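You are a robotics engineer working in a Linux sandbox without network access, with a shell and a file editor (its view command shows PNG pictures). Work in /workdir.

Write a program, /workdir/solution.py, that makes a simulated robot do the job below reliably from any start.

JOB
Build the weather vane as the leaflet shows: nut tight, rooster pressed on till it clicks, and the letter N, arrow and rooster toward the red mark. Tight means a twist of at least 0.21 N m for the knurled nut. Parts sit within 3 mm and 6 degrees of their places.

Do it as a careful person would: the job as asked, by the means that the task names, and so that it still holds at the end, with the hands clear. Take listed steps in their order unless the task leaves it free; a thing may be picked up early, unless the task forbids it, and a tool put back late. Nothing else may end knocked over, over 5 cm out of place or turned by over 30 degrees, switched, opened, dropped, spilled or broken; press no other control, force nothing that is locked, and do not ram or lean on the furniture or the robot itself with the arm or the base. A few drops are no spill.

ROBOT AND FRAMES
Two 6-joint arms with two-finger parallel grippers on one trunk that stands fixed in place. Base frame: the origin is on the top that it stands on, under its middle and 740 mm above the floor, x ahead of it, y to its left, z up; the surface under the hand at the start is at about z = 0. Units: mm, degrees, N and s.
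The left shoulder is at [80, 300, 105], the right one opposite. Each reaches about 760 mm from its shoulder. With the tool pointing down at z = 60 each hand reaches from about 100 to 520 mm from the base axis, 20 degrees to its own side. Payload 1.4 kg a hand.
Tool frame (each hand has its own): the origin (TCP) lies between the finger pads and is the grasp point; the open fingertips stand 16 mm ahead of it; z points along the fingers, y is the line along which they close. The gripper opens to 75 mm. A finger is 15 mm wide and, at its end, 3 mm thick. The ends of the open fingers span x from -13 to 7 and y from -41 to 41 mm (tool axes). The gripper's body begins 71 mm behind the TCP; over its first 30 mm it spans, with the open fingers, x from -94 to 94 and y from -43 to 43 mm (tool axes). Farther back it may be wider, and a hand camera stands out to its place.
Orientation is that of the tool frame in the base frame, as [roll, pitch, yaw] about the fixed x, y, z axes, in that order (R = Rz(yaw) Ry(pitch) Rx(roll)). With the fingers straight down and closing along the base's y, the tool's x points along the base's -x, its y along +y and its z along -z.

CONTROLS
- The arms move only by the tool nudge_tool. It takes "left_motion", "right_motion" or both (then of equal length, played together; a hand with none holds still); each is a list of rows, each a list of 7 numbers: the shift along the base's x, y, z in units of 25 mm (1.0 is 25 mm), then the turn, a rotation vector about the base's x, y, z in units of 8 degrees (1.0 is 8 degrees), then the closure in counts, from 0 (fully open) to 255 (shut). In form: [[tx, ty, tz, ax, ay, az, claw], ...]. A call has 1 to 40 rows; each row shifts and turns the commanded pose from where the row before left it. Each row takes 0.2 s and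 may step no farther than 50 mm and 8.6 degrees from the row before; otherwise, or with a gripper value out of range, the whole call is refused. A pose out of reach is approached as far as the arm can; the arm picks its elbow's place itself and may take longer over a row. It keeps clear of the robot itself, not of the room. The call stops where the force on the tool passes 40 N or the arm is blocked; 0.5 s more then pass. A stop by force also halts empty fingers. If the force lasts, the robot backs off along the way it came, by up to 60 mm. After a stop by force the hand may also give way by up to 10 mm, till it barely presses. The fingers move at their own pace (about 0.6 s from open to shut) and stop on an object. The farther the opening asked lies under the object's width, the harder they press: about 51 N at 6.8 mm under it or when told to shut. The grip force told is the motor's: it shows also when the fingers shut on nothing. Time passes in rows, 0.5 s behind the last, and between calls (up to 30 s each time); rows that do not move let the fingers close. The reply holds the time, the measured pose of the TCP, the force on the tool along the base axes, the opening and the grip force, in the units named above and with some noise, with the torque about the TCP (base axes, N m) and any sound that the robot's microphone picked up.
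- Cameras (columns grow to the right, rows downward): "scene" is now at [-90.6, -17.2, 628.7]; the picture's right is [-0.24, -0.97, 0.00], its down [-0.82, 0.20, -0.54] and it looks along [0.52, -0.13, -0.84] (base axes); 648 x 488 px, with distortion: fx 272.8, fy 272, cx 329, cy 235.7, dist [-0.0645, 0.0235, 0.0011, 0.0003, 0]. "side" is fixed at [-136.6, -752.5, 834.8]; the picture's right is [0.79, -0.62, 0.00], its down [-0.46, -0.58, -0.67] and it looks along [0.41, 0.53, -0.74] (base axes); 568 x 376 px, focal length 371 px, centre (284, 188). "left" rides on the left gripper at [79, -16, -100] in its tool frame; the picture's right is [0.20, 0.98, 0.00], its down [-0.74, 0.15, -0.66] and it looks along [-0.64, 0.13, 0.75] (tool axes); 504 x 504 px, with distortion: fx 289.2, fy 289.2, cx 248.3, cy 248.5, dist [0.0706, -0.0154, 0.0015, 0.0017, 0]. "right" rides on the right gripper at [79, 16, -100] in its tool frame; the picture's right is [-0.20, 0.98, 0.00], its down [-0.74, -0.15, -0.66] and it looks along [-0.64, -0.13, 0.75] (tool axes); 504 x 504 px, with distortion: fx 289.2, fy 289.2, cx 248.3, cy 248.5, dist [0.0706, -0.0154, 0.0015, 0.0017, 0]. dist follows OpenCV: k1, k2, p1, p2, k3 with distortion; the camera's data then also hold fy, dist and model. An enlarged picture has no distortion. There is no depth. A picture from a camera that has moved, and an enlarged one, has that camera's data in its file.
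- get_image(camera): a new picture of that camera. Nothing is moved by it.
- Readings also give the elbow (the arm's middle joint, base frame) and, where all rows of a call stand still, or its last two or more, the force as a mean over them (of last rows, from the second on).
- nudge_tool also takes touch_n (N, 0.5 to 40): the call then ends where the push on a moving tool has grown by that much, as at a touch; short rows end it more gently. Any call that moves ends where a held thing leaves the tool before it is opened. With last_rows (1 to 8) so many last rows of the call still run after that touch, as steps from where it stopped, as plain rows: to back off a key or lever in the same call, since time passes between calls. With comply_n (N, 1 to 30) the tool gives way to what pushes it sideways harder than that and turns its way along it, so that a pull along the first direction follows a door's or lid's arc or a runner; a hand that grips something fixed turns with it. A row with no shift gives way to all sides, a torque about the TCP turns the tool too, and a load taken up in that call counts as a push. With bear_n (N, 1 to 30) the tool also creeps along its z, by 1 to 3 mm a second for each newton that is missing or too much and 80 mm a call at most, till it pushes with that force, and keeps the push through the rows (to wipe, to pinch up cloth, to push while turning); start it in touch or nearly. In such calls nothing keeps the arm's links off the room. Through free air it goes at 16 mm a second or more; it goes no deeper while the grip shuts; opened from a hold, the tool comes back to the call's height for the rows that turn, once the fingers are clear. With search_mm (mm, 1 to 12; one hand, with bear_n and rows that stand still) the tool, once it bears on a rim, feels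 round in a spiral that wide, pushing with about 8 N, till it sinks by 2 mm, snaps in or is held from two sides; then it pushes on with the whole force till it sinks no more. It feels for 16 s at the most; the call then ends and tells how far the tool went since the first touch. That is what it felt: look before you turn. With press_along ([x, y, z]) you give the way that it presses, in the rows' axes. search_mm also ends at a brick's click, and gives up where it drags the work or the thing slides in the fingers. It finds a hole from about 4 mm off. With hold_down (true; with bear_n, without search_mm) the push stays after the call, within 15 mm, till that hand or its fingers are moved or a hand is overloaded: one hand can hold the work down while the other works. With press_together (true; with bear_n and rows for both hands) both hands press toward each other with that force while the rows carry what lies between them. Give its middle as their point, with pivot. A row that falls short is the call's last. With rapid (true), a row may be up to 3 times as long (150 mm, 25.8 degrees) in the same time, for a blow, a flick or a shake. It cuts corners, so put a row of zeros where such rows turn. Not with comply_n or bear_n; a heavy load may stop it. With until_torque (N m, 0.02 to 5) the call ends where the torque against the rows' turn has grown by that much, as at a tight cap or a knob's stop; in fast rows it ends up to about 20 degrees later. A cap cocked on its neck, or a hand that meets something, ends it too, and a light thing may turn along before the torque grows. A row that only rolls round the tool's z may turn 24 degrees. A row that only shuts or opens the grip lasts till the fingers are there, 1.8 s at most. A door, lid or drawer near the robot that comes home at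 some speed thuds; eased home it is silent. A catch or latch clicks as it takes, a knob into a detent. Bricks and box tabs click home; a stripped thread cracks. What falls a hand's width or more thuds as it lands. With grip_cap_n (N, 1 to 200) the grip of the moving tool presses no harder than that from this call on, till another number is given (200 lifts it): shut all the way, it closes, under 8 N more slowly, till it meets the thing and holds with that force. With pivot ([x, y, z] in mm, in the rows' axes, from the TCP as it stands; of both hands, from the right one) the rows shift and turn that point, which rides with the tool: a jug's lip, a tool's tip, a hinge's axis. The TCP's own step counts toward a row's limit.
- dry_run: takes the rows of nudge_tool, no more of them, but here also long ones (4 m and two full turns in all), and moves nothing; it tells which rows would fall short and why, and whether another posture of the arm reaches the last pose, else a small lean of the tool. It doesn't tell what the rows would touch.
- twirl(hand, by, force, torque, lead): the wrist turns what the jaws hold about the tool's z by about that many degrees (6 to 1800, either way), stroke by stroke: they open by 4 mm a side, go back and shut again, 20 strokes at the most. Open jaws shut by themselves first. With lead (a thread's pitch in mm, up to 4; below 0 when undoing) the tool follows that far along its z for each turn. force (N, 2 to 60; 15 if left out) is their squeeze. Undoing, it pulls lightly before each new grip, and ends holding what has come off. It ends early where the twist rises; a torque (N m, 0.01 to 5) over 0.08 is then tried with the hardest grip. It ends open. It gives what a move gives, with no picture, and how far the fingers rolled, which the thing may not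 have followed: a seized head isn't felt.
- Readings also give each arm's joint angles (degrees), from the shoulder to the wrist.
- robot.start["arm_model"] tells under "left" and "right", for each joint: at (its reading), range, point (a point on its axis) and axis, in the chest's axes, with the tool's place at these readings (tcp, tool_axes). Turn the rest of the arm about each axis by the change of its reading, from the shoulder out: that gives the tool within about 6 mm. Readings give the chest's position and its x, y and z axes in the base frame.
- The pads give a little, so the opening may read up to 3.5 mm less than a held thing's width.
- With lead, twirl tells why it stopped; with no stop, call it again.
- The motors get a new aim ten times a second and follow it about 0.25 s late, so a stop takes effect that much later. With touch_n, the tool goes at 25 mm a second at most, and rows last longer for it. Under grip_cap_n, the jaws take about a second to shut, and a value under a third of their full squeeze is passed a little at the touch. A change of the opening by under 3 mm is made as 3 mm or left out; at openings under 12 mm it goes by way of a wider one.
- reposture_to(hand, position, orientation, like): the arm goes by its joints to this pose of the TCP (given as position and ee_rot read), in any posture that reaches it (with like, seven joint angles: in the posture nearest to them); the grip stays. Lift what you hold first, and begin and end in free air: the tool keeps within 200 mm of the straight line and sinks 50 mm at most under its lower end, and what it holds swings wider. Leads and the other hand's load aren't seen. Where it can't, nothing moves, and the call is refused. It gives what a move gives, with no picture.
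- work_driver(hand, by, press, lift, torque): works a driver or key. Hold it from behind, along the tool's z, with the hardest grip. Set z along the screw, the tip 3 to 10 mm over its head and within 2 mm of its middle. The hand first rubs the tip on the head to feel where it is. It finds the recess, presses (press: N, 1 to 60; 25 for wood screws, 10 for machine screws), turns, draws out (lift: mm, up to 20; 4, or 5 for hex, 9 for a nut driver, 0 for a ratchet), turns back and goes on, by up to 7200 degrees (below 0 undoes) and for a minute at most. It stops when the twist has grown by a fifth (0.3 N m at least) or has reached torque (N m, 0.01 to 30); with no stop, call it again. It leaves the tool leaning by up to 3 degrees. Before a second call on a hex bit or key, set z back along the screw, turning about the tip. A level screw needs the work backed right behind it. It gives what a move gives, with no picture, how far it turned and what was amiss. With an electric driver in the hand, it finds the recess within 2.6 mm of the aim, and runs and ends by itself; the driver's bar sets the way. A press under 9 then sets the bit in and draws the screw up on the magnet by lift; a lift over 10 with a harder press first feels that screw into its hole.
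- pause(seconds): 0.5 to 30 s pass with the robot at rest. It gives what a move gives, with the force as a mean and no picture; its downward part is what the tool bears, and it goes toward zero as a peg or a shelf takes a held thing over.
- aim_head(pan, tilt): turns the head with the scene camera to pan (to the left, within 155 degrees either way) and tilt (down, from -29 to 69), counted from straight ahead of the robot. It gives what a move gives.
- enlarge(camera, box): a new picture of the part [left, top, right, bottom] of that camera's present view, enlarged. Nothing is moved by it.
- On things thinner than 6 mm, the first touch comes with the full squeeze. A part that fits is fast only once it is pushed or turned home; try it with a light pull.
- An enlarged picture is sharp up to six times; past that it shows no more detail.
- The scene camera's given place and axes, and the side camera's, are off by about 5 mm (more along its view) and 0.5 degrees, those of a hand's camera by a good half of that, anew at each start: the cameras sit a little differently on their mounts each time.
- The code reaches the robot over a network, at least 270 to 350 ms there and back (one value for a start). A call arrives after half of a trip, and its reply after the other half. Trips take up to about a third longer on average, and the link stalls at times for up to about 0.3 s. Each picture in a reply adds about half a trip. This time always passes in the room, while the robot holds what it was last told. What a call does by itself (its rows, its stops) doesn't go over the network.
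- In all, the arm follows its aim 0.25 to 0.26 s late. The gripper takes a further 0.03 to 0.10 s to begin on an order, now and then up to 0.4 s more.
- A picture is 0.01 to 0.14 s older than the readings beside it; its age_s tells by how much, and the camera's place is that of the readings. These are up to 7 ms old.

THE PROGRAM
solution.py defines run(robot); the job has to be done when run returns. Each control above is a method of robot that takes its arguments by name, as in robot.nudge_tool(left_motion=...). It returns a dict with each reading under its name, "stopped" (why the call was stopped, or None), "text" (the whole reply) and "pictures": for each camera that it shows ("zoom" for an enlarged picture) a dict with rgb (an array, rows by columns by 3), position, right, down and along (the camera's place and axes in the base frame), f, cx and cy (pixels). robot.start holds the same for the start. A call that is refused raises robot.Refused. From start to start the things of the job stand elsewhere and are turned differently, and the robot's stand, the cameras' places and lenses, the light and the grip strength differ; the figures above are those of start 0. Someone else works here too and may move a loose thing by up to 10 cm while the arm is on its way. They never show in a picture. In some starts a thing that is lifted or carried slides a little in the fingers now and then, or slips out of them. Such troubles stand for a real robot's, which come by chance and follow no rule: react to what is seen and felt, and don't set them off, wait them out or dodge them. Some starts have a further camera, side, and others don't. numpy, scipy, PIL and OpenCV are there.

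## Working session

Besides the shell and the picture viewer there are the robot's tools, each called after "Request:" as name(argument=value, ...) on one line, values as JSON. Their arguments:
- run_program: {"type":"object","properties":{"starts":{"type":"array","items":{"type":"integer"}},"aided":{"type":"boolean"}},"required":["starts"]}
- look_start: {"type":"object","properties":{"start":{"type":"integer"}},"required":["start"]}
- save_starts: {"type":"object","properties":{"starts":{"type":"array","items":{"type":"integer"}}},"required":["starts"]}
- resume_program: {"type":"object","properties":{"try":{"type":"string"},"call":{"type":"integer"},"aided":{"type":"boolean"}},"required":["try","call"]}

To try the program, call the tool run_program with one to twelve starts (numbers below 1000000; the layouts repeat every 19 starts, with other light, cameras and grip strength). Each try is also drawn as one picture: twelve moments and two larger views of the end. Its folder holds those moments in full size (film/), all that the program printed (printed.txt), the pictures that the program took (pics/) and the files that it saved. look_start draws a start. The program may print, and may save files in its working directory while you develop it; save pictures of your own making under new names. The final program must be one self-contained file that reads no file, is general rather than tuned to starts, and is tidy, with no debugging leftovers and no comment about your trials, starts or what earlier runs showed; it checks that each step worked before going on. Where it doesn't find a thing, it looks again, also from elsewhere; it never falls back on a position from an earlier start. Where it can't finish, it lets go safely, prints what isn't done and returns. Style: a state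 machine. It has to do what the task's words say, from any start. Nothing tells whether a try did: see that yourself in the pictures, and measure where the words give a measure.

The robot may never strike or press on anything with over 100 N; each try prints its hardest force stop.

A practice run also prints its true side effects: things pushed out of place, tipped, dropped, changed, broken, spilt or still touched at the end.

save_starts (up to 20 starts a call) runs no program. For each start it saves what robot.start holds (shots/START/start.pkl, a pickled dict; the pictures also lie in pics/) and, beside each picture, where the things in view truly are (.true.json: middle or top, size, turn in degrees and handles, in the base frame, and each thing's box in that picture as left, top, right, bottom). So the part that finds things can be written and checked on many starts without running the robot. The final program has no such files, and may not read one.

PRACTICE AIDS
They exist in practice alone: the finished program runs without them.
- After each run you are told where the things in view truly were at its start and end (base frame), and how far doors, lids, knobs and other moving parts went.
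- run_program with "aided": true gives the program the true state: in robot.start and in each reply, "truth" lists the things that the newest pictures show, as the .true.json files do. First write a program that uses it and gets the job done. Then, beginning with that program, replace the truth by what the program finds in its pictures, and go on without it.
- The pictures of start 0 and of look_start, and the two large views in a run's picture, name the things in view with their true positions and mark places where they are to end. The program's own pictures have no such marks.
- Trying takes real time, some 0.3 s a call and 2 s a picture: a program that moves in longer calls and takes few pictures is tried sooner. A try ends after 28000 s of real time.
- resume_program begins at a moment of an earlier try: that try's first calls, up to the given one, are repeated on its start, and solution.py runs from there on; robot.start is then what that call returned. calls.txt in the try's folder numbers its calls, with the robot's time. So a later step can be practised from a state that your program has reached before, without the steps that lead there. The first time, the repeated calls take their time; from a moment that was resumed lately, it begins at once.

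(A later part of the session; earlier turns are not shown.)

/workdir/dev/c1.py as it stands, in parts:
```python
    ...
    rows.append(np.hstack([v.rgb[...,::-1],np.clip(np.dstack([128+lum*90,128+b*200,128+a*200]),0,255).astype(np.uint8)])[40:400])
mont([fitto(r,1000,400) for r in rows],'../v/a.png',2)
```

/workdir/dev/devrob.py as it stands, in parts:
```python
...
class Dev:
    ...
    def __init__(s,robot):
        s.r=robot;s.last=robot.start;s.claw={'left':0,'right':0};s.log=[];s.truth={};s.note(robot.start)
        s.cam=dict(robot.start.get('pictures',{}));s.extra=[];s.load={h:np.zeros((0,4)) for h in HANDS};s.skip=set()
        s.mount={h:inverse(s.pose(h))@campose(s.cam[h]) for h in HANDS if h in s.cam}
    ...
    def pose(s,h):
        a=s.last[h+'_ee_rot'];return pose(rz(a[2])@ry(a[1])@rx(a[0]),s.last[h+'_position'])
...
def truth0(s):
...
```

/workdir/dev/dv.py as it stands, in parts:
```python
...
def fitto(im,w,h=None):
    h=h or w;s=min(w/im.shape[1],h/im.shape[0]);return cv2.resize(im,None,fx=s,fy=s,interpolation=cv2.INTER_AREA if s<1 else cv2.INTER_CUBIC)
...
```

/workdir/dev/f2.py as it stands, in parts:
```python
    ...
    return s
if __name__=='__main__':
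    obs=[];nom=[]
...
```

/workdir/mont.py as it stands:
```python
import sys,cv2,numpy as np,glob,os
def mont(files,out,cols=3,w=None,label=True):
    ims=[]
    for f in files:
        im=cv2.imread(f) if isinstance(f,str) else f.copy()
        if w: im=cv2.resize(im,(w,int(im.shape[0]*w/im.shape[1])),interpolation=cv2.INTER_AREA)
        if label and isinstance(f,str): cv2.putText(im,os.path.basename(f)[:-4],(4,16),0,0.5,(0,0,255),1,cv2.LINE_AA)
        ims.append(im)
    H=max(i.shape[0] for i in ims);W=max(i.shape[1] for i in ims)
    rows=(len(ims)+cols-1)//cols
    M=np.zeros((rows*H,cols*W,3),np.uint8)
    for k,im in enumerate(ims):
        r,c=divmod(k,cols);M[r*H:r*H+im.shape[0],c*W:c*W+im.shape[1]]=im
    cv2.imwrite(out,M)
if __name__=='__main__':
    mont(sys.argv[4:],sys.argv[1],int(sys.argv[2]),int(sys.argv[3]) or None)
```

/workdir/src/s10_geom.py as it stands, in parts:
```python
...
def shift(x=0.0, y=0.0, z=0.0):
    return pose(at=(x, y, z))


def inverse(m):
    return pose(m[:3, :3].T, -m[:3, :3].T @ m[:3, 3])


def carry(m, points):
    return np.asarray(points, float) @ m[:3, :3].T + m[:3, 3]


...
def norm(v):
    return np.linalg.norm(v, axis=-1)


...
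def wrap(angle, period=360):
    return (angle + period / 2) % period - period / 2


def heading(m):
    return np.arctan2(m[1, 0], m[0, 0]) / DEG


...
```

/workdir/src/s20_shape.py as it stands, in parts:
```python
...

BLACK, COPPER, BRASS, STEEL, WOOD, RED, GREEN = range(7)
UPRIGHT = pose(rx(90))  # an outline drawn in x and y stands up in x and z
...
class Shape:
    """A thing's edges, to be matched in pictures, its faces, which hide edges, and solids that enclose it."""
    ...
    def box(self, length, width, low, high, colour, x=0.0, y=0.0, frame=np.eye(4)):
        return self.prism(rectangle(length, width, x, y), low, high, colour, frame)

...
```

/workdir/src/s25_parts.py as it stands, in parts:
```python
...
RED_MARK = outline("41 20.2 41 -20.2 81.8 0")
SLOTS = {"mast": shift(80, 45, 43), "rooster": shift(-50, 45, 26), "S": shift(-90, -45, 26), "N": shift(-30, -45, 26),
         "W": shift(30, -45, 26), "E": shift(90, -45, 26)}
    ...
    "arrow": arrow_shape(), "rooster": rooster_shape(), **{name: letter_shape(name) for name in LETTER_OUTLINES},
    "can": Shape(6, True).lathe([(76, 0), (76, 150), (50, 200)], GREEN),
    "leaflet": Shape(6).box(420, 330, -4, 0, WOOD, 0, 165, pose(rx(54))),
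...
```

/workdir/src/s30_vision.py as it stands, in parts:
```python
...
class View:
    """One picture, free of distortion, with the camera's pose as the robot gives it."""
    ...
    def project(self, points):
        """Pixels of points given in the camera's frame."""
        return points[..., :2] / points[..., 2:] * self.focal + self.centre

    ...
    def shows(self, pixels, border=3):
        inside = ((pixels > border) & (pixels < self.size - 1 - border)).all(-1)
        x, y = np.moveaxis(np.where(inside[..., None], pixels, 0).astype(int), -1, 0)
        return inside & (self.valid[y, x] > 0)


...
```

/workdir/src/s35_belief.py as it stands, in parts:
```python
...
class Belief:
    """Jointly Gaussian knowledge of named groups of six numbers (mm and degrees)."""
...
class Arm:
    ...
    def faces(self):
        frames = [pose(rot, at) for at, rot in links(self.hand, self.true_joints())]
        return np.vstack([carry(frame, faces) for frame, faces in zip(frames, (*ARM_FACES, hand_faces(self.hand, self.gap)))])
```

View /workdir/v/a.png

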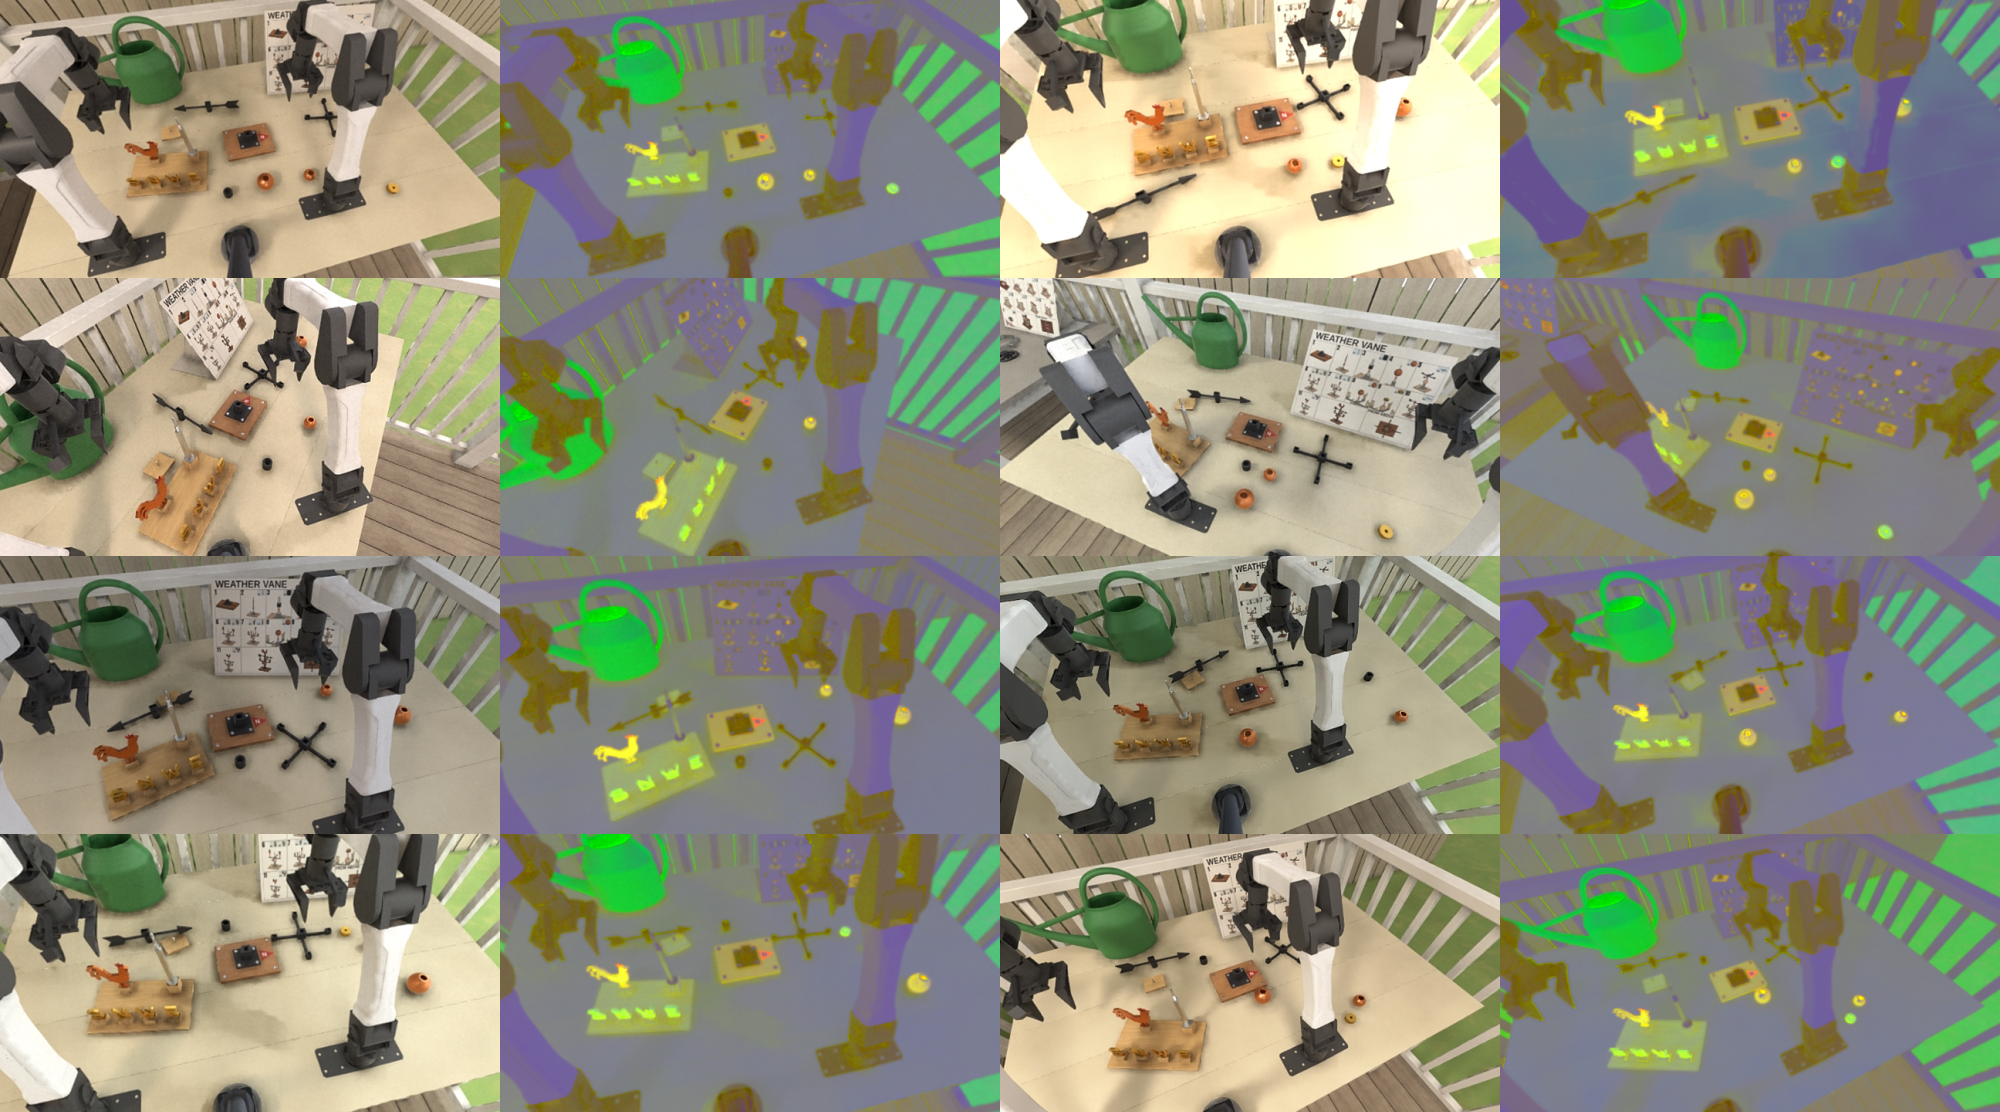

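```bash
cd /workdir/dev && cat > c2.py <<'E'
from dv import *
def loadpic(f):
    c=json.load(open(f[:-4]+'.json'));c['rgb']=cv2.imread(f)[...,::-1];return c
def rect(v,W,xr,zr,s,grid=20):
    xs=np.arange(xr[0],xr[1],1/s);zs=np.arange(zr[1],zr[0],-1/s);X,Z=np.meshgrid(xs,zs)
    u=v.project(carry(W,np.stack([X,0*X,Z],-1)));im=cv2.remap(v.rgb,*u.astype(np.float32).transpose(2,0,1),cv2.INTER_CUBIC)[...,::-1].copy();ov=im.copy()
    for x in range(int(np.ceil(xr[0]/grid))*grid,int(xr[1]),grid):
        c=int(round((x-xr[0])*s));ov[:,c]=(255,0,0)
        if x%(2*grid)==0: cv2.putText(im,str(x),(c+2,12),0,0.4,(0,0,255),1);cv2.putText(ov,str(x),(c+2,12),0,0.4,(0,0,255),1)
    for z in range(int(np.ceil(zr[0]/grid))*grid+grid,int(zr[1]),grid):
        c=int(round((zr[1]-z)*s));ov[c]=(255,0,0)
        if z%(2*grid)==0: cv2.putText(im,str(z),(2,c-2),0,0.4,(0,0,255),1);cv2.putText(ov,str(z),(2,c-2),0,0.4,(0,0,255),1)
    return cv2.addWeighted(im,0.7,ov,0.3,0)
if __name__=='__main__':
    st=pickle.load(open('../shots/7/start.pkl','rb'));v=View(st['pictures']['scene']);t=truth0(7)['leaflet'];print(t)
    F=pose(rz(t['yaw']),t['centre']);ims=[]
    for a in (36,20): ims.append(rect(v,inverse(v.given)@F@shift(0,-(96-132*np.tan(a*DEG)),0)@pose(rx(-a)),(-240,240),(-190,190),2))
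    st=pickle.load(open('../shots/6/start.pkl','rb'));v=View(st['pictures']['scene']);t=truth0(6)['can'];print(t)
    st=pickle.load(open('../shots/11/start.pkl','rb'));v=View(st['pictures']['scene']);t=truth0(11)['can'];print(t)
    ims.append(rect(v,inverse(v.given)@pose(rz(t['yaw']),(*t['centre'][:2],0)),(-260,260),(-80,330),1.8))
    v=View(st['pictures']['side']);ims.append(fitto(v.rgb[...,::-1],960,760))
    mont(ims,'../v/a.png',2)
E
python3 c2.py
```

```text
{'name': 'weather vane leaflet', 'centre': [606.0, -110.0, 133.0], 'size': [420.0, 193.0, 265.0], 'yaw': -93.0, 'tilt': 0, 'foot_top_z': [0.0, 265.0]}
{'name': 'porch watering can', 'centre': [740.0, 200.0, 151.0], 'size': [459.0, 148.0, 302.0], 'yaw': -85.0, 'tilt': 0, 'foot_top_z': [0.0, 302.0], 'handles': [[749.0, 100.0, 289.0]], 'box': [-13, 304, 195, 511]}
{'name': 'porch watering can', 'centre': [690.0, 250.0, 151.0], 'size': [459.0, 148.0, 302.0], 'yaw': -85.0, 'tilt': 0, 'foot_top_z': [0.0, 302.0], 'handles': [[699.0, 150.0, 289.0]], 'box': [-13, 311, 249, 511]}
```

View /workdir/v/a.png

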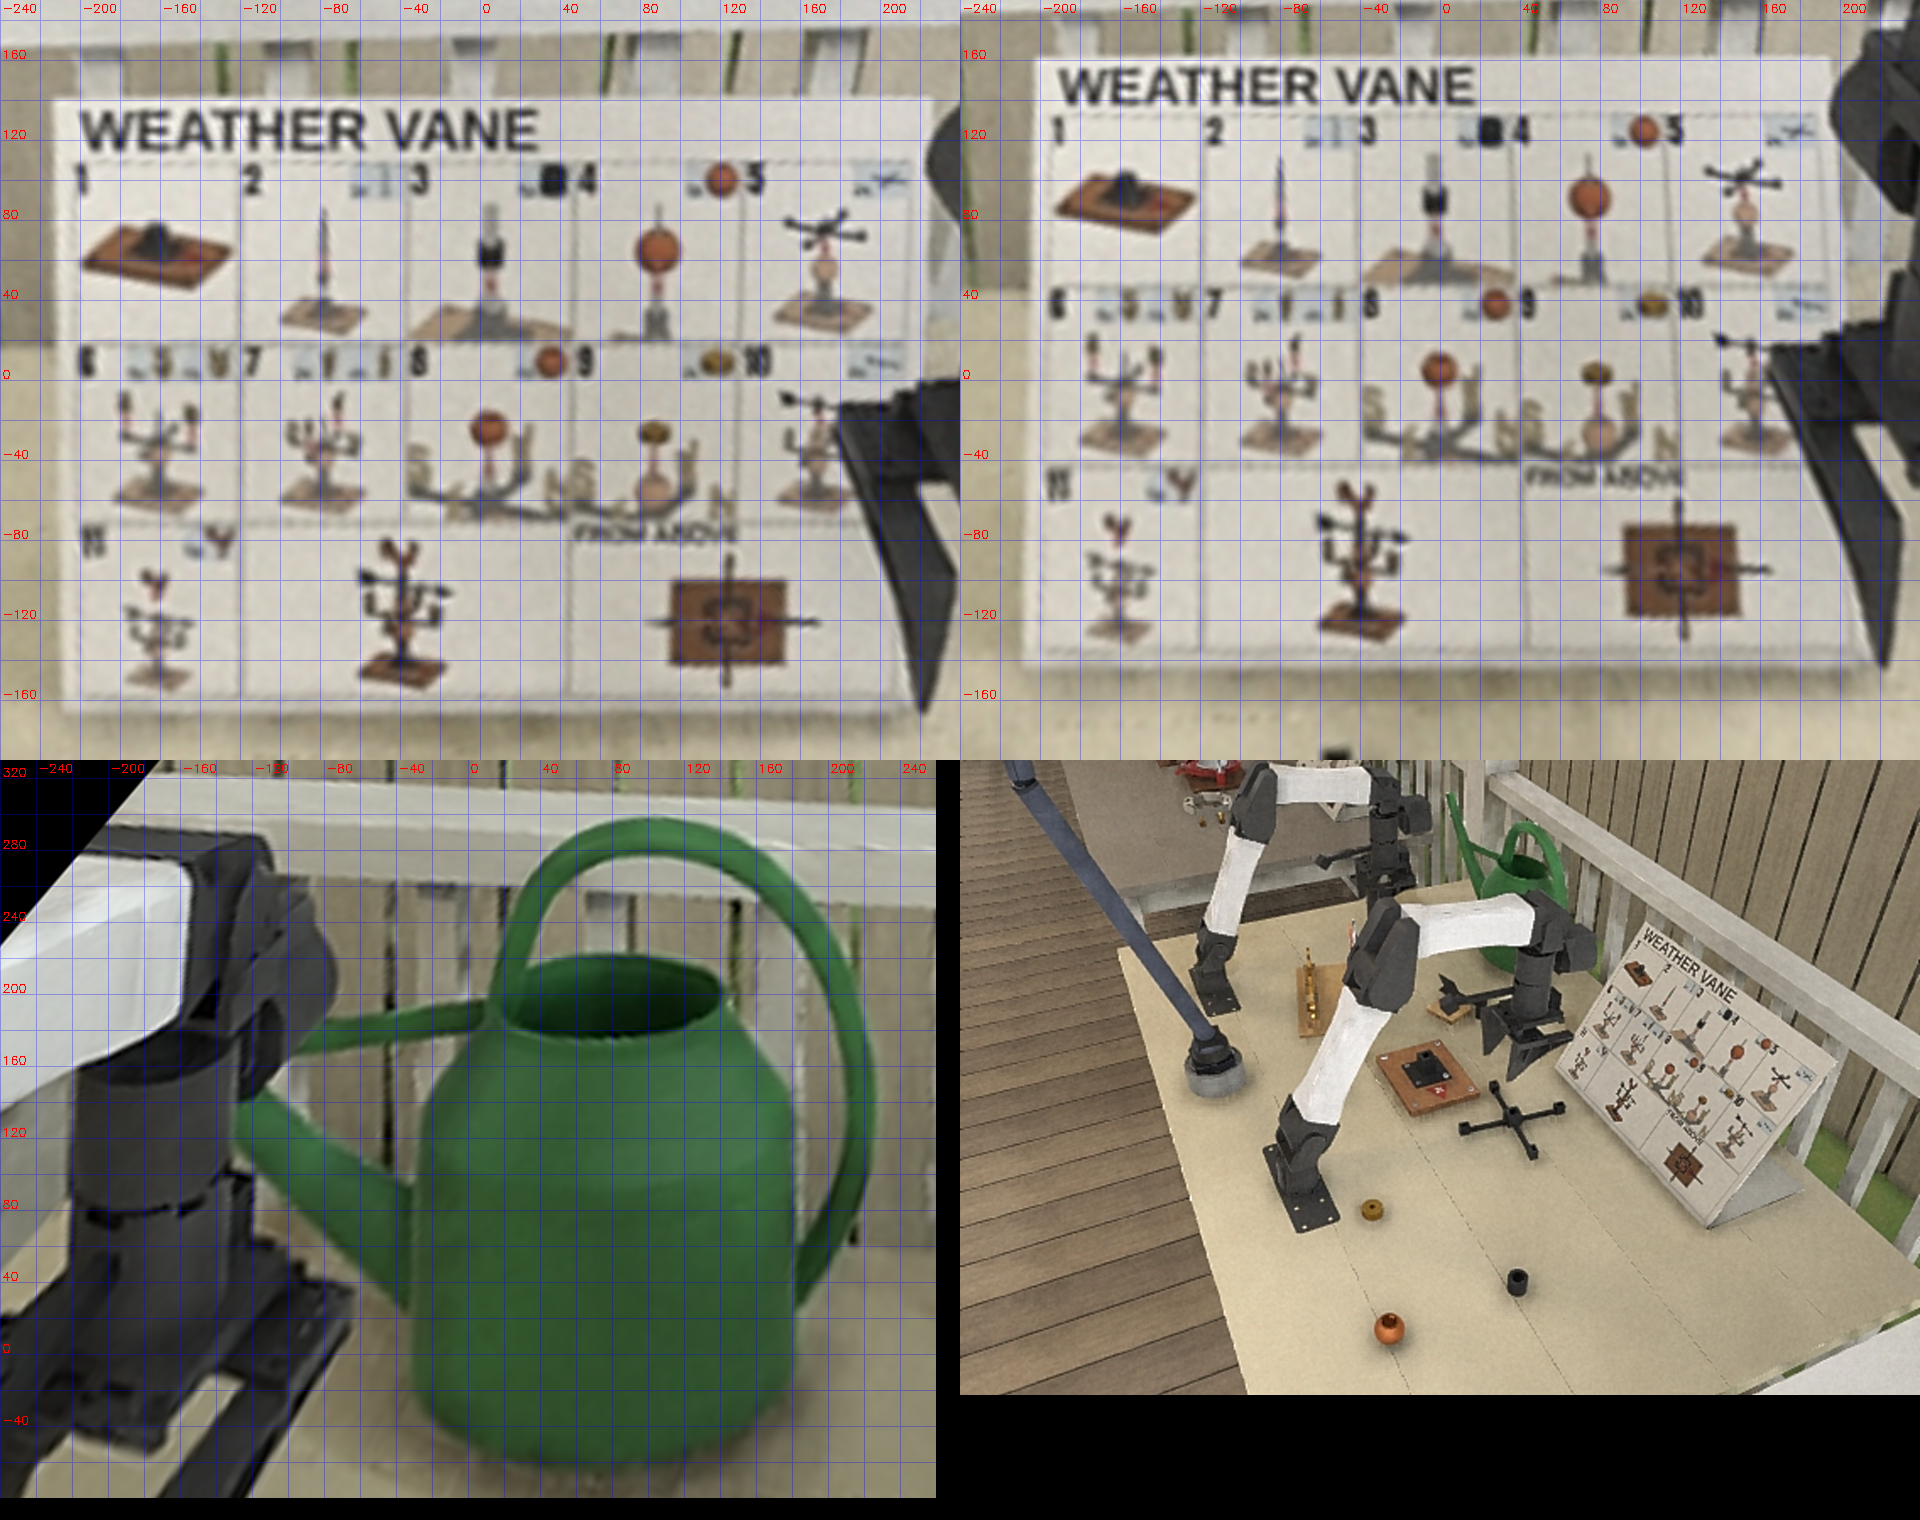

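```bash
cd /workdir && python3 - <<'E'
s=open('src/s25_parts.py').read()
a=s.index('    "can": Shape');b=s.index('    "stand"')
s=s[:a]+'''    "can": Shape(50).box(250, 160, 0, 205, GREEN, 20).box(270, 40, 0, 305, GREEN, 20).box(220, 50, 20, 305, GREEN, -205),
    "leaflet": Shape(50).box(430, 305, -20, 5, WOOD, 0, 148, SHEET),
'''+s[b:]
s=s.replace('SLOTS = {','SHEET = pose(rx(62))\nSLOTS = {')
open('src/s25_parts.py','w').write(s)
s=open('src/s20_shape.py').read()
s=s.replace("BLACK, COPPER, BRASS, STEEL, WOOD, RED, GREEN = range(7)","BLACK, COPPER, BRASS, STEEL, WOOD, RED, GREEN, TABLE = range(8)")
open('src/s20_shape.py','w').write(s)
E
cat > src/s32_detect.py <<'E'
# ---------------------------------------------------------------- searching a picture by colours

def probes(colour, weight, points, frame=np.eye(4)):
    points = carry(frame, np.reshape(points, (-1, 3)))
    return np.c_[points, np.full(len(points), colour), np.full(len(points), weight / len(points))]


def circle(radius, z, count=8, start=0):
    return rz(start + np.arange(count) * 360 / count)[..., 0] * radius + z * UP


def along(xs, y, z):
    return [(x, y, z) for x in xs]


def round_probes(colour, radius, height):
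    return [probes(colour, 2, circle(0.65 * radius, height / 2)), probes(colour, -1, circle(radius + height / 2 + 5, height / 2, 12))]


# Points of each thing that should (positive weight) or should not show a colour. The first lies on its upright axis.
PROBES = {name: np.vstack([probes(colour, 0.01, (0, 0, z)), *rest]) for name, (colour, z, *rest) in {
    "sleeve": (BLACK, 12, *round_probes(BLACK, 14, 25)),
    "large ball": (COPPER, 25, *round_probes(COPPER, 28, 22)),
    "small ball": (COPPER, 16, *round_probes(COPPER, 20, 8)),
    "nut": (BRASS, 3, *round_probes(BRASS, 15, 14), probes(TABLE, 1, circle(32, 0))),
    "cross": (BLACK, 12, probes(BLACK, 2, circle(85, 9, 4)), probes(BLACK, 1, [circle(r, 4, 4) for r in (30, 50, 65)]),
              probes(BLACK, -2, [circle(r, 4, 4, 45) for r in (45, 85)])),
    "arrow": (BLACK, 24, probes(BLACK, 2, along((-95, -85, -75, -45, 40, 60, 80, 98, 105, 115), 0, 24)),
              probes(BLACK, 1, [along((-108, -85), 0, z) for z in (12, 37)]),
              probes(BLACK, -2, [along((-100, -45, 45, 70, 125), y, 24) for y in (-30, 30)])),
    "base": (BLACK, 35, probes(BLACK, 1, circle(27, 19)), probes(RED, 1, [(48, 12, 14), (48, -12, 14), (68, 0, 14)]),
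             probes(WOOD, 2, [along((-76, -55, -25, 0, 25, 55, 76), y, 14) for y in (-58, 58)]),
             probes(WOOD, -1, [along((-70, 0, 70), y, 7) for y in (-80, 80)] + [(x, y, 7) for x in (-98, 98) for y in (-50, 0, 50)][::2] * 0)),
    "holder": (WOOD, 10, probes(WOOD, 2, [along((-115, -60, 0, 60, 115), y, 10) for y in (-68, 0, 68)]),
               probes(BRASS, 2, [along((-90, -30, 30, 90), -45, z) for z in (36, 55)]),
               probes(COPPER, 1, [(-60, 45, 68), (-45, 45, 62), (-28, 45, 85), (-75, 45, 88)]),
               probes(WOOD, -2, [(x, y, 5) for x in (-140, 140) for y in (-50, 0, 50)] + along((-90, -30, 30, 90), -90, 5))),
    "stand": (WOOD, 10, probes(WOOD, 2, [along((-27, 0, 27), y, 10) for y in (-22, 22)]), probes(WOOD, -2, circle(56, 5))),
    "can": (GREEN, 100, probes(GREEN, 2, [along((-85, 0, 85), 0, z) for z in (10, 70, 140)] + [along((-40, 0, 40), -60, 10)]),
            probes(GREEN, 1, [(-150, 0, 85), (-190, 0, 120), (-230, 0, 165), (20, 0, 285), (130, 0, 150)]),
            probes(TABLE, 2, along((-110, -60, 0, 60, 110), -105, 0)), probes(GREEN, -1, [(150, 0, 10), (-150, 0, 10), (-110, 0, 240)])),
    "leaflet": (None, 0,
                probes(WOOD, 3, [(-182, 218, 0), (-140, 215, 0), (82, 225, 0), (111, 258, 0), (31, 172, 0), (2, 141, 0),
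                                 (102, 58, 0), (142, 58, 0), (102, 32, 0), (142, 32, 0), (-39, 20, 0), (0, 190, 0)], SHEET),
                probes(WOOD, -3, [along((-100, 30, 70, 180), 45, 0), along((-110, -40, 45, 125), 225, 0)], SHEET))}.items()
    if colour is not None or (colour := WOOD)}
TURNS = {"sleeve": [0], "large ball": [0], "small ball": [0], "nut": [0], "cross": range(0, 90, 3), "arrow": range(0, 360, 3),
         "stand": range(0, 180, 15)}
E
cat > src/s32_detect.py <<'E'
# ---------------------------------------------------------------- searching a picture by colours

def probes(colour, weight, points, frame=np.eye(4)):
    """Points of a thing that should show a colour or, with a negative weight, should not."""
    points = carry(frame, np.reshape(points, (-1, 3)))
    return np.c_[points, np.full(len(points), colour), np.full(len(points), weight / len(points))]


def circle(radius, z, count=8, start=0):
    return rz(start + np.arange(count) * 360 / count)[..., 0] * radius + z * UP


def grid(xs, ys, zs):
    return np.array(list(itertools.product(*map(np.atleast_1d, (xs, ys, zs)))), float)


class Pattern:
    """How a thing on the table is known by its colours: one point that must match, the turns to try, more points."""

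    def __init__(self, colour, point, turns, spacing, *more):
        self.colour, self.point, self.turns, self.spacing, self.probes = colour, np.array(point), turns, spacing, np.vstack(more)


def round_pattern(colour, radius, z, clear):
    return Pattern(colour, (0, 0, z), [0], 2, probes(colour, 2, circle(0.65 * radius, z)),
                   probes(colour, -1, circle(clear, z, 12)), probes(TABLE, 0.7, circle(clear + 5, z, 12)))


PATTERNS = {
    "base": Pattern(BLACK, (0, 0, 35), range(0, 360, 5), 4, probes(BLACK, 1, circle(27, 19)),
                    probes(RED, 1, [(47, 12, 14), (47, -12, 14), (68, 0, 14)]),
                    probes(WOOD, 2, grid((-76, -55, -25, 0, 25, 55, 76), (-58, 58), 14)),
                    probes(WOOD, -1, np.vstack([grid((-70, 0, 70), (-80, 80), 7), grid((-98, 98), (-50, 0, 50), 7)]))),
    "holder": Pattern(WOOD, (0, 0, 10), range(0, 360, 4), 6, probes(WOOD, 2, grid((-115, -60, 0, 60, 115), (-68, 0, 68), 10)),
                      probes(BRASS, 2, grid((-90, -30, 30, 90), -45, (36, 55))),
                      probes(COPPER, 1, [(-60, 45, 68), (-45, 45, 62), (-28, 45, 85), (-75, 45, 88)]),
                      probes(WOOD, -2, np.vstack([grid((-140, 140), (-50, 0, 50), 5), grid((-90, -30, 30, 90), -90, 5)]))),
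    "can": Pattern(GREEN, (0, 0, 100), range(0, 360, 10), 15, probes(GREEN, 2, grid((-85, 0, 85), 0, (10, 70, 140))),
                   probes(GREEN, 1, grid((-40, 0, 40), (-60, 60), 10)), probes(TABLE, 2, grid((-110, -60, 0, 60, 110), -105, 0)),
                   probes(GREEN, 1, [(-150, 0, 85), (-190, 0, 120), (-230, 0, 165), (20, 0, 285), (130, 0, 150)]),
                   probes(GREEN, -1, [(150, 0, 10), (-150, 0, 10), (-110, 0, 240)])),
    "leaflet": Pattern(WOOD, carry(SHEET, (-150, 212, 0)), range(-180, 0, 2), 5,
                       probes(WOOD, 3, [(-182, 218, 0), (-140, 215, 0), (82, 225, 0), (111, 258, 0), (31, 172, 0), (2, 141, 0),
                                        (102, 58, 0), (142, 58, 0), (102, 32, 0), (142, 32, 0), (-39, 20, 0)], SHEET),
                       probes(WOOD, -3, np.vstack([grid((-100, 30, 70, 180), 45, 0), grid((-195, -110, -40, 45, 125), 240, 0)]), SHEET)),
    "stand": Pattern(WOOD, (0, 0, 10), range(0, 180, 15), 4, probes(WOOD, 2, grid((-27, 0, 27), (-22, 22), 10)),
                     probes(WOOD, -2, circle(56, 5)), probes(COPPER, -1, circle(15, 10)), probes(TABLE, 1, circle(60, 0))),
    "cross": Pattern(BLACK, (0, 0, 12), range(0, 90, 3), 3, probes(BLACK, 2, circle(85, 9, 4)),
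                     probes(BLACK, 1, [circle(r, 4, 4) for r in (30, 50, 65)]),
                     probes(BLACK, -2, [circle(r, 4, 4, 45) for r in (45, 85)])),
    "arrow": Pattern(BLACK, (0, 0, 24), range(0, 360, 3), 3, probes(BLACK, 2, grid((-95, -75, -45, 40, 65, 98, 110), 0, 24)),
                     probes(BLACK, 1, grid((-108, -85, 0), 0, (11, 38))), probes(BLACK, -0.5, grid((75, 125), 0, (8, 41))),
                     probes(BLACK, -2, grid((-100, -45, 45, 70, 125), (-30, 30), 24))),
    "large ball": round_pattern(COPPER, 30, 25, 42), "small ball": round_pattern(COPPER, 20, 16, 27),
    "sleeve": round_pattern(BLACK, 14, 12, 30), "nut": round_pattern(BRASS, 15, 7, 26)}


def colour_maps(view, eye, faces):
    """For each colour, how much each pixel speaks for (1) or against (-1) it; faces that hide the table give 0."""
    def above(value, limit, soft):
        return np.clip((value - limit) / soft, -1, 1)

    known = view.valid.copy()
    corners = carry(inverse(eye), faces)
    for triangle in view.project(corners[corners[..., 2].min(1) > 10]):
        cv2.fillConvexPoly(known, np.clip(triangle, -9999, 9999).astype(np.int32), 0)
    spots = carry(inverse(eye), grid(np.arange(50, 600, 10), np.arange(-600, 500, 10), 0))
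    spots = view.project(spots[spots[:, 2] > 20])
    x, y = spots[view.shows(spots)].astype(int).T
    table = view.rgb[y, x][known[y, x] > 0]
    table = table if len(table) > 50 else view.rgb.reshape(-1, 3)
    bright = table[table.sum(1, dtype=int) >= np.percentile(table.sum(1, dtype=int), 30)]
    if (bright.max(1) < 250).mean() > 0.05:
        bright = bright[bright.max(1) < 250]
    tone = np.log((cv2.GaussianBlur(view.rgb.astype(np.float32), (0, 0), 0.6) + 8) / (np.median(bright, 0) + 8))
    light, red, yellow = tone.mean(-1), tone[..., 0] - tone[..., 1], tone[..., 1] - tone[..., 2]
    maps = np.zeros((TABLE + 1,) + known.shape, np.float32)
    maps[BLACK] = np.minimum(above(-light, 0.6, 0.25), above(-np.abs(red), -0.2, 0.08))
    maps[COPPER] = np.minimum(above(red, 0.23, 0.08), above(yellow, 0.15, 0.1))
    maps[BRASS] = np.minimum(above(yellow - np.maximum(red, 0), 0.2, 0.08), above(red, -0.2, 0.05))
    maps[WOOD] = np.minimum(above(red + yellow, 0.18, 0.1), above(red, 0.03, 0.05))
    maps[RED] = above(red - yellow, 0.28, 0.1)
    maps[GREEN] = np.minimum(above(-red, 0.25, 0.1), above(-light, 0.2, 0.2))
    maps[TABLE] = np.minimum(above(light, -0.5, 0.2), above(-np.hypot(red, yellow), -0.2, 0.06))
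    return maps * known


def candidates(view, eye, maps, pattern, count=3):
    """The best places for a pattern on the table, as (score, pose); a full match scores 1."""
    def read(points, colours):
        seen = carry(inverse(eye), points)
        pixels = view.project(seen)
        inside = view.shows(pixels, 1) & (seen[..., 2] > 20)
        x, y = np.moveaxis(np.where(inside[..., None], pixels + 0.5, 0).astype(int), -1, 0)
        return maps[colours, y, x] * inside

    xs, ys = np.meshgrid(np.arange(-100, 950, pattern.spacing), np.arange(-950, 950, pattern.spacing))
    spots = np.c_[xs.ravel(), ys.ravel(), np.full(xs.size, pattern.point[2])]
    spots = spots[read(spots, pattern.colour) > 0.1]
    if not len(spots):
        return []
    weights = pattern.probes[:, 4] / np.abs(pattern.probes[:, 4]).sum()
    scores = np.array([read(spots[:, None] + (pattern.probes[:, :3] - pattern.point) @ rz(turn).T,
                            pattern.probes[:, 3].astype(int)) @ weights for turn in pattern.turns])
    found = []
    while len(found) < count and scores.max() > 0.25:
        best = np.argwhere(scores > scores.max() - 1e-3)
        turn, spot = best[len(best) // 2]
        rot = rz(pattern.turns[turn])
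        found.append((float(scores[turn, spot]), pose(rot, spots[spot] - rot @ pattern.point)))
        scores[:, norm(spots - spots[spot]) < 35] = 0
    return found


E
cd dev && cat > c3.py <<'E'
from dv import *
import time
for s in range(19):
    st=pickle.load(open(f'../shots/{s}/start.pkl','rb'));v=View(st['pictures']['scene']);T=truth0(s)
    b=Belief();faces=np.vstack([Arm(b,h,st).faces() for h in HANDS]);t=time.time()
    maps=colour_maps(v,v.given,faces);out=[]
    for n,p in PATTERNS.items():
        c=candidates(v,v.given,maps,p,2)
        if n=='base': out.append('base %.2f (%.0f,%.0f,%.0f)'%(c[0][0],*c[0][1][:2,3],heading(c[0][1])));continue
        if n not in T: continue
        F=pose(rz(T[n]['yaw']),T[n]['centre'])@shift(*{'can':(77,0,0),'leaflet':(0,-96,0)}.get(n,(0,0,0)))
        out.append(n[:5]+' '+'/'.join('%.0f%s'%(100*sc,(':%.0f'%d+('' if len(p.turns)==1 or n in('stand',) else ',%.0f'%wrap(heading(P)-heading(F),90 if n=='cross' else 360)) if (d:=norm((P-F)[:2,3]))<70 else 'x')) for sc,P in c))
    print(s,' '.join(out),'%.1fs'%(time.time()-t))
E
python3 c3.py
```

```text
0 base 0.99 (340,-102,-85) holde 96:5,-1/42:40,-5 can 87:18,5/70x leafl 73x/62x stand 100:6/62:41 cross 51x/47x arrow 97:14,2/77x large 100:4/72x small 89:3/85x sleev 100:3/95x nut 100:6/64x 4.2s
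1 base 0.97 (332,-150,-85) holde 99:14,1/41:62,1 can 94:21,-5/81x leafl 64x/63x stand 77:6/64x cross 73:8,-1/46x arrow 85:7,-1/70x large 81x/59x small 100:7/85x sleev 99x/95x nut 74x/69x 3.1s
2 base 0.96 (392,2,-95) holde 69:5,0/35:52,-4 can 79:70,115/69:27,65 leafl 61x/56x stand 94:13/60x cross 100:0,1/40x arrow 76x/76:10,2 large 70x/69x small 94:2/58x sleev 100:7/95x nut 60x/56x 3.8s
3 base 0.98 (416,-146,-40) holde 100:3,1/49:54,1 can 49:65,-30/38x leafl 83:16,0/54x stand 88:10/65x cross 80:8,3/48x arrow 96:5,1/91x large 61x/55x small 80:11/76x sleev 100:6/93x nut 66x/64x 4.2s
4 base 0.87 (392,-298,-90) holde 97:6,1/46:40,-3 can 95:16,15/78:33,-15 leafl 62x/54x stand 100:5/65:33 cross 46x/45x arrow 97:1,1/80x large 60x/55x small 98:6/75x sleev 100:7/89x nut 100:6/64x 3.1s
5 base 0.93 (348,-250,-90) holde 100:8,-2/43:54,-6 can 98:23,5/80:30,-5 leafl 63x/60x stand 95:6/63x cross 49x/48x arrow 96:4,1/70:41,34 large 99:9/71x small 89x/89:16 sleev 100:7/85x nut 100:14/77x 3.9s
6 base 0.96 (388,-194,-85) holde 100:7,-3/43:57,-3 can 92:12,5/75:38,-5 leafl 68x/62x stand 99:4/71:38 cross 49x/44x arrow 97:15,0/64x large 95:12/74x small 100:9/84x sleev 100:7/89x nut 100:5/75x 4.2s
7 base 0.95 (380,202,-85) holde  leafl 93:6,-1/54x stand 89:17/83x cross 100:5,0/43x arrow 100:12,-1/77x large 100:10/55x small 100:6/67x sleev 100:5/99x nut 100:8/72x 4.7s
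8 base 0.98 (396,-102,-85) holde 100:2,-0/41:46,-8 can 94:38,5/79:19,-5 leafl 62x/61x stand 95:4/58:38 cross 100:7,0/56x arrow 81:7,-1/77x large 76x/71x small 81x/63x sleev 98x/92x nut 100:5/77x 4.3s
9 base 0.96 (396,-98,-85) holde 100:4,-3/42:48,-11 can 94:24,5/71x leafl 69x/61x stand 78:3/62x cross 100:9,0/69x arrow 94:8,-1/77x large 82x/66x small 88:9/85x sleev 99:5/97x nut 71x/65x 4.1s
10 base 0.92 (388,-102,-85) holde 100:3,-2/44:54,-6 can 94:20,-5/78:63,55 leafl 60x/60x stand 87:4/57x cross 44x/41x arrow 97:6,-2/64x large 96:6/85x small 85:3/78x sleev 100:1/94x nut 100:1/73x 4.4s
11 base 0.96 (332,-142,-85) holde 95:5,1/42:54,-7 can 97:13,-5/78x leafl 71x/68x stand 90:13/63x cross 100:12,1/58:68,7 arrow 98:20,0/80x large 100:9/69x small 89:20/78x sleev 96x/95x nut 64x/63x 4.5s
12 base 0.94 (396,50,-90) holde 56:11,3/31:35,-53 can 67x/64:54,115 leafl 74:24,0/63x stand 90:10/58x cross 99:13,1/48x arrow 84:9,-0/76:48,-0 large 100:11/42x small 67x/57x sleev 100:6/93x nut 100:10/63x 4.7s
13 base 0.97 (384,-90,-90) holde 98:6,1/37:59,-3 can 90:7,5/84:51,55 leafl 61x/55x stand 92:8/64:42 cross 100:10,1/54x arrow 99:6,2/78x large 100:17/86x small 100:13/78x sleev 100x/97x nut 73x/66:25 4.1s
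14 base 0.90 (396,-10,-95) holde 69:9,2/33:45,10 can 71x/71:49,45 leafl 62x/60x stand 100:12/60:41 cross 92:18,1/44x arrow 89:16,-179/78x large 100:4/71x small 100:5/67x sleev 92x/89x nut 67:13/60x 5.2s
15 base 0.95 (396,2,-85) holde 78:3,0/39:47,4 can 95:38,5/80:33,-15 leafl 67:20,-3/63x stand 89:3/58x cross 100:8,1/44x arrow 96:17,-6/71x large 100:10/68x small 97:6/73x sleev 95x/93x nut 100:9/62x 8.4s
16 base 0.94 (384,2,-85) holde 72:12,1/38:46,-7 can 76x/70x leafl 62x/58x stand 89:7/62x cross 100:10,0/51x arrow 76x/71:15,4 large 100:1/73x small 100:8/70x sleev 100x/100x nut 100:6/63x 4.4s
17 base 0.96 (380,-102,-85) holde 96:10,0/41:47,-8 can 91:20,-5/81x leafl 62x/60x stand 93:18/63x cross 100:9,1/51x arrow 96:9,5/74x large 75x/57:15 small 81x/63x sleev 96:14/91x nut 71x/67x 4.8s
18 base 0.96 (388,-190,-90) holde 96:9,1/45:53,-7 can 84:23,-5/72:52,-75 leafl 62x/62x stand 100:18/65:20 cross 66x/57x arrow 96:21,0/80x large 84:18/70x small 96:14/76x sleev 100:15/97x nut 65:7/62x 5.6s
```

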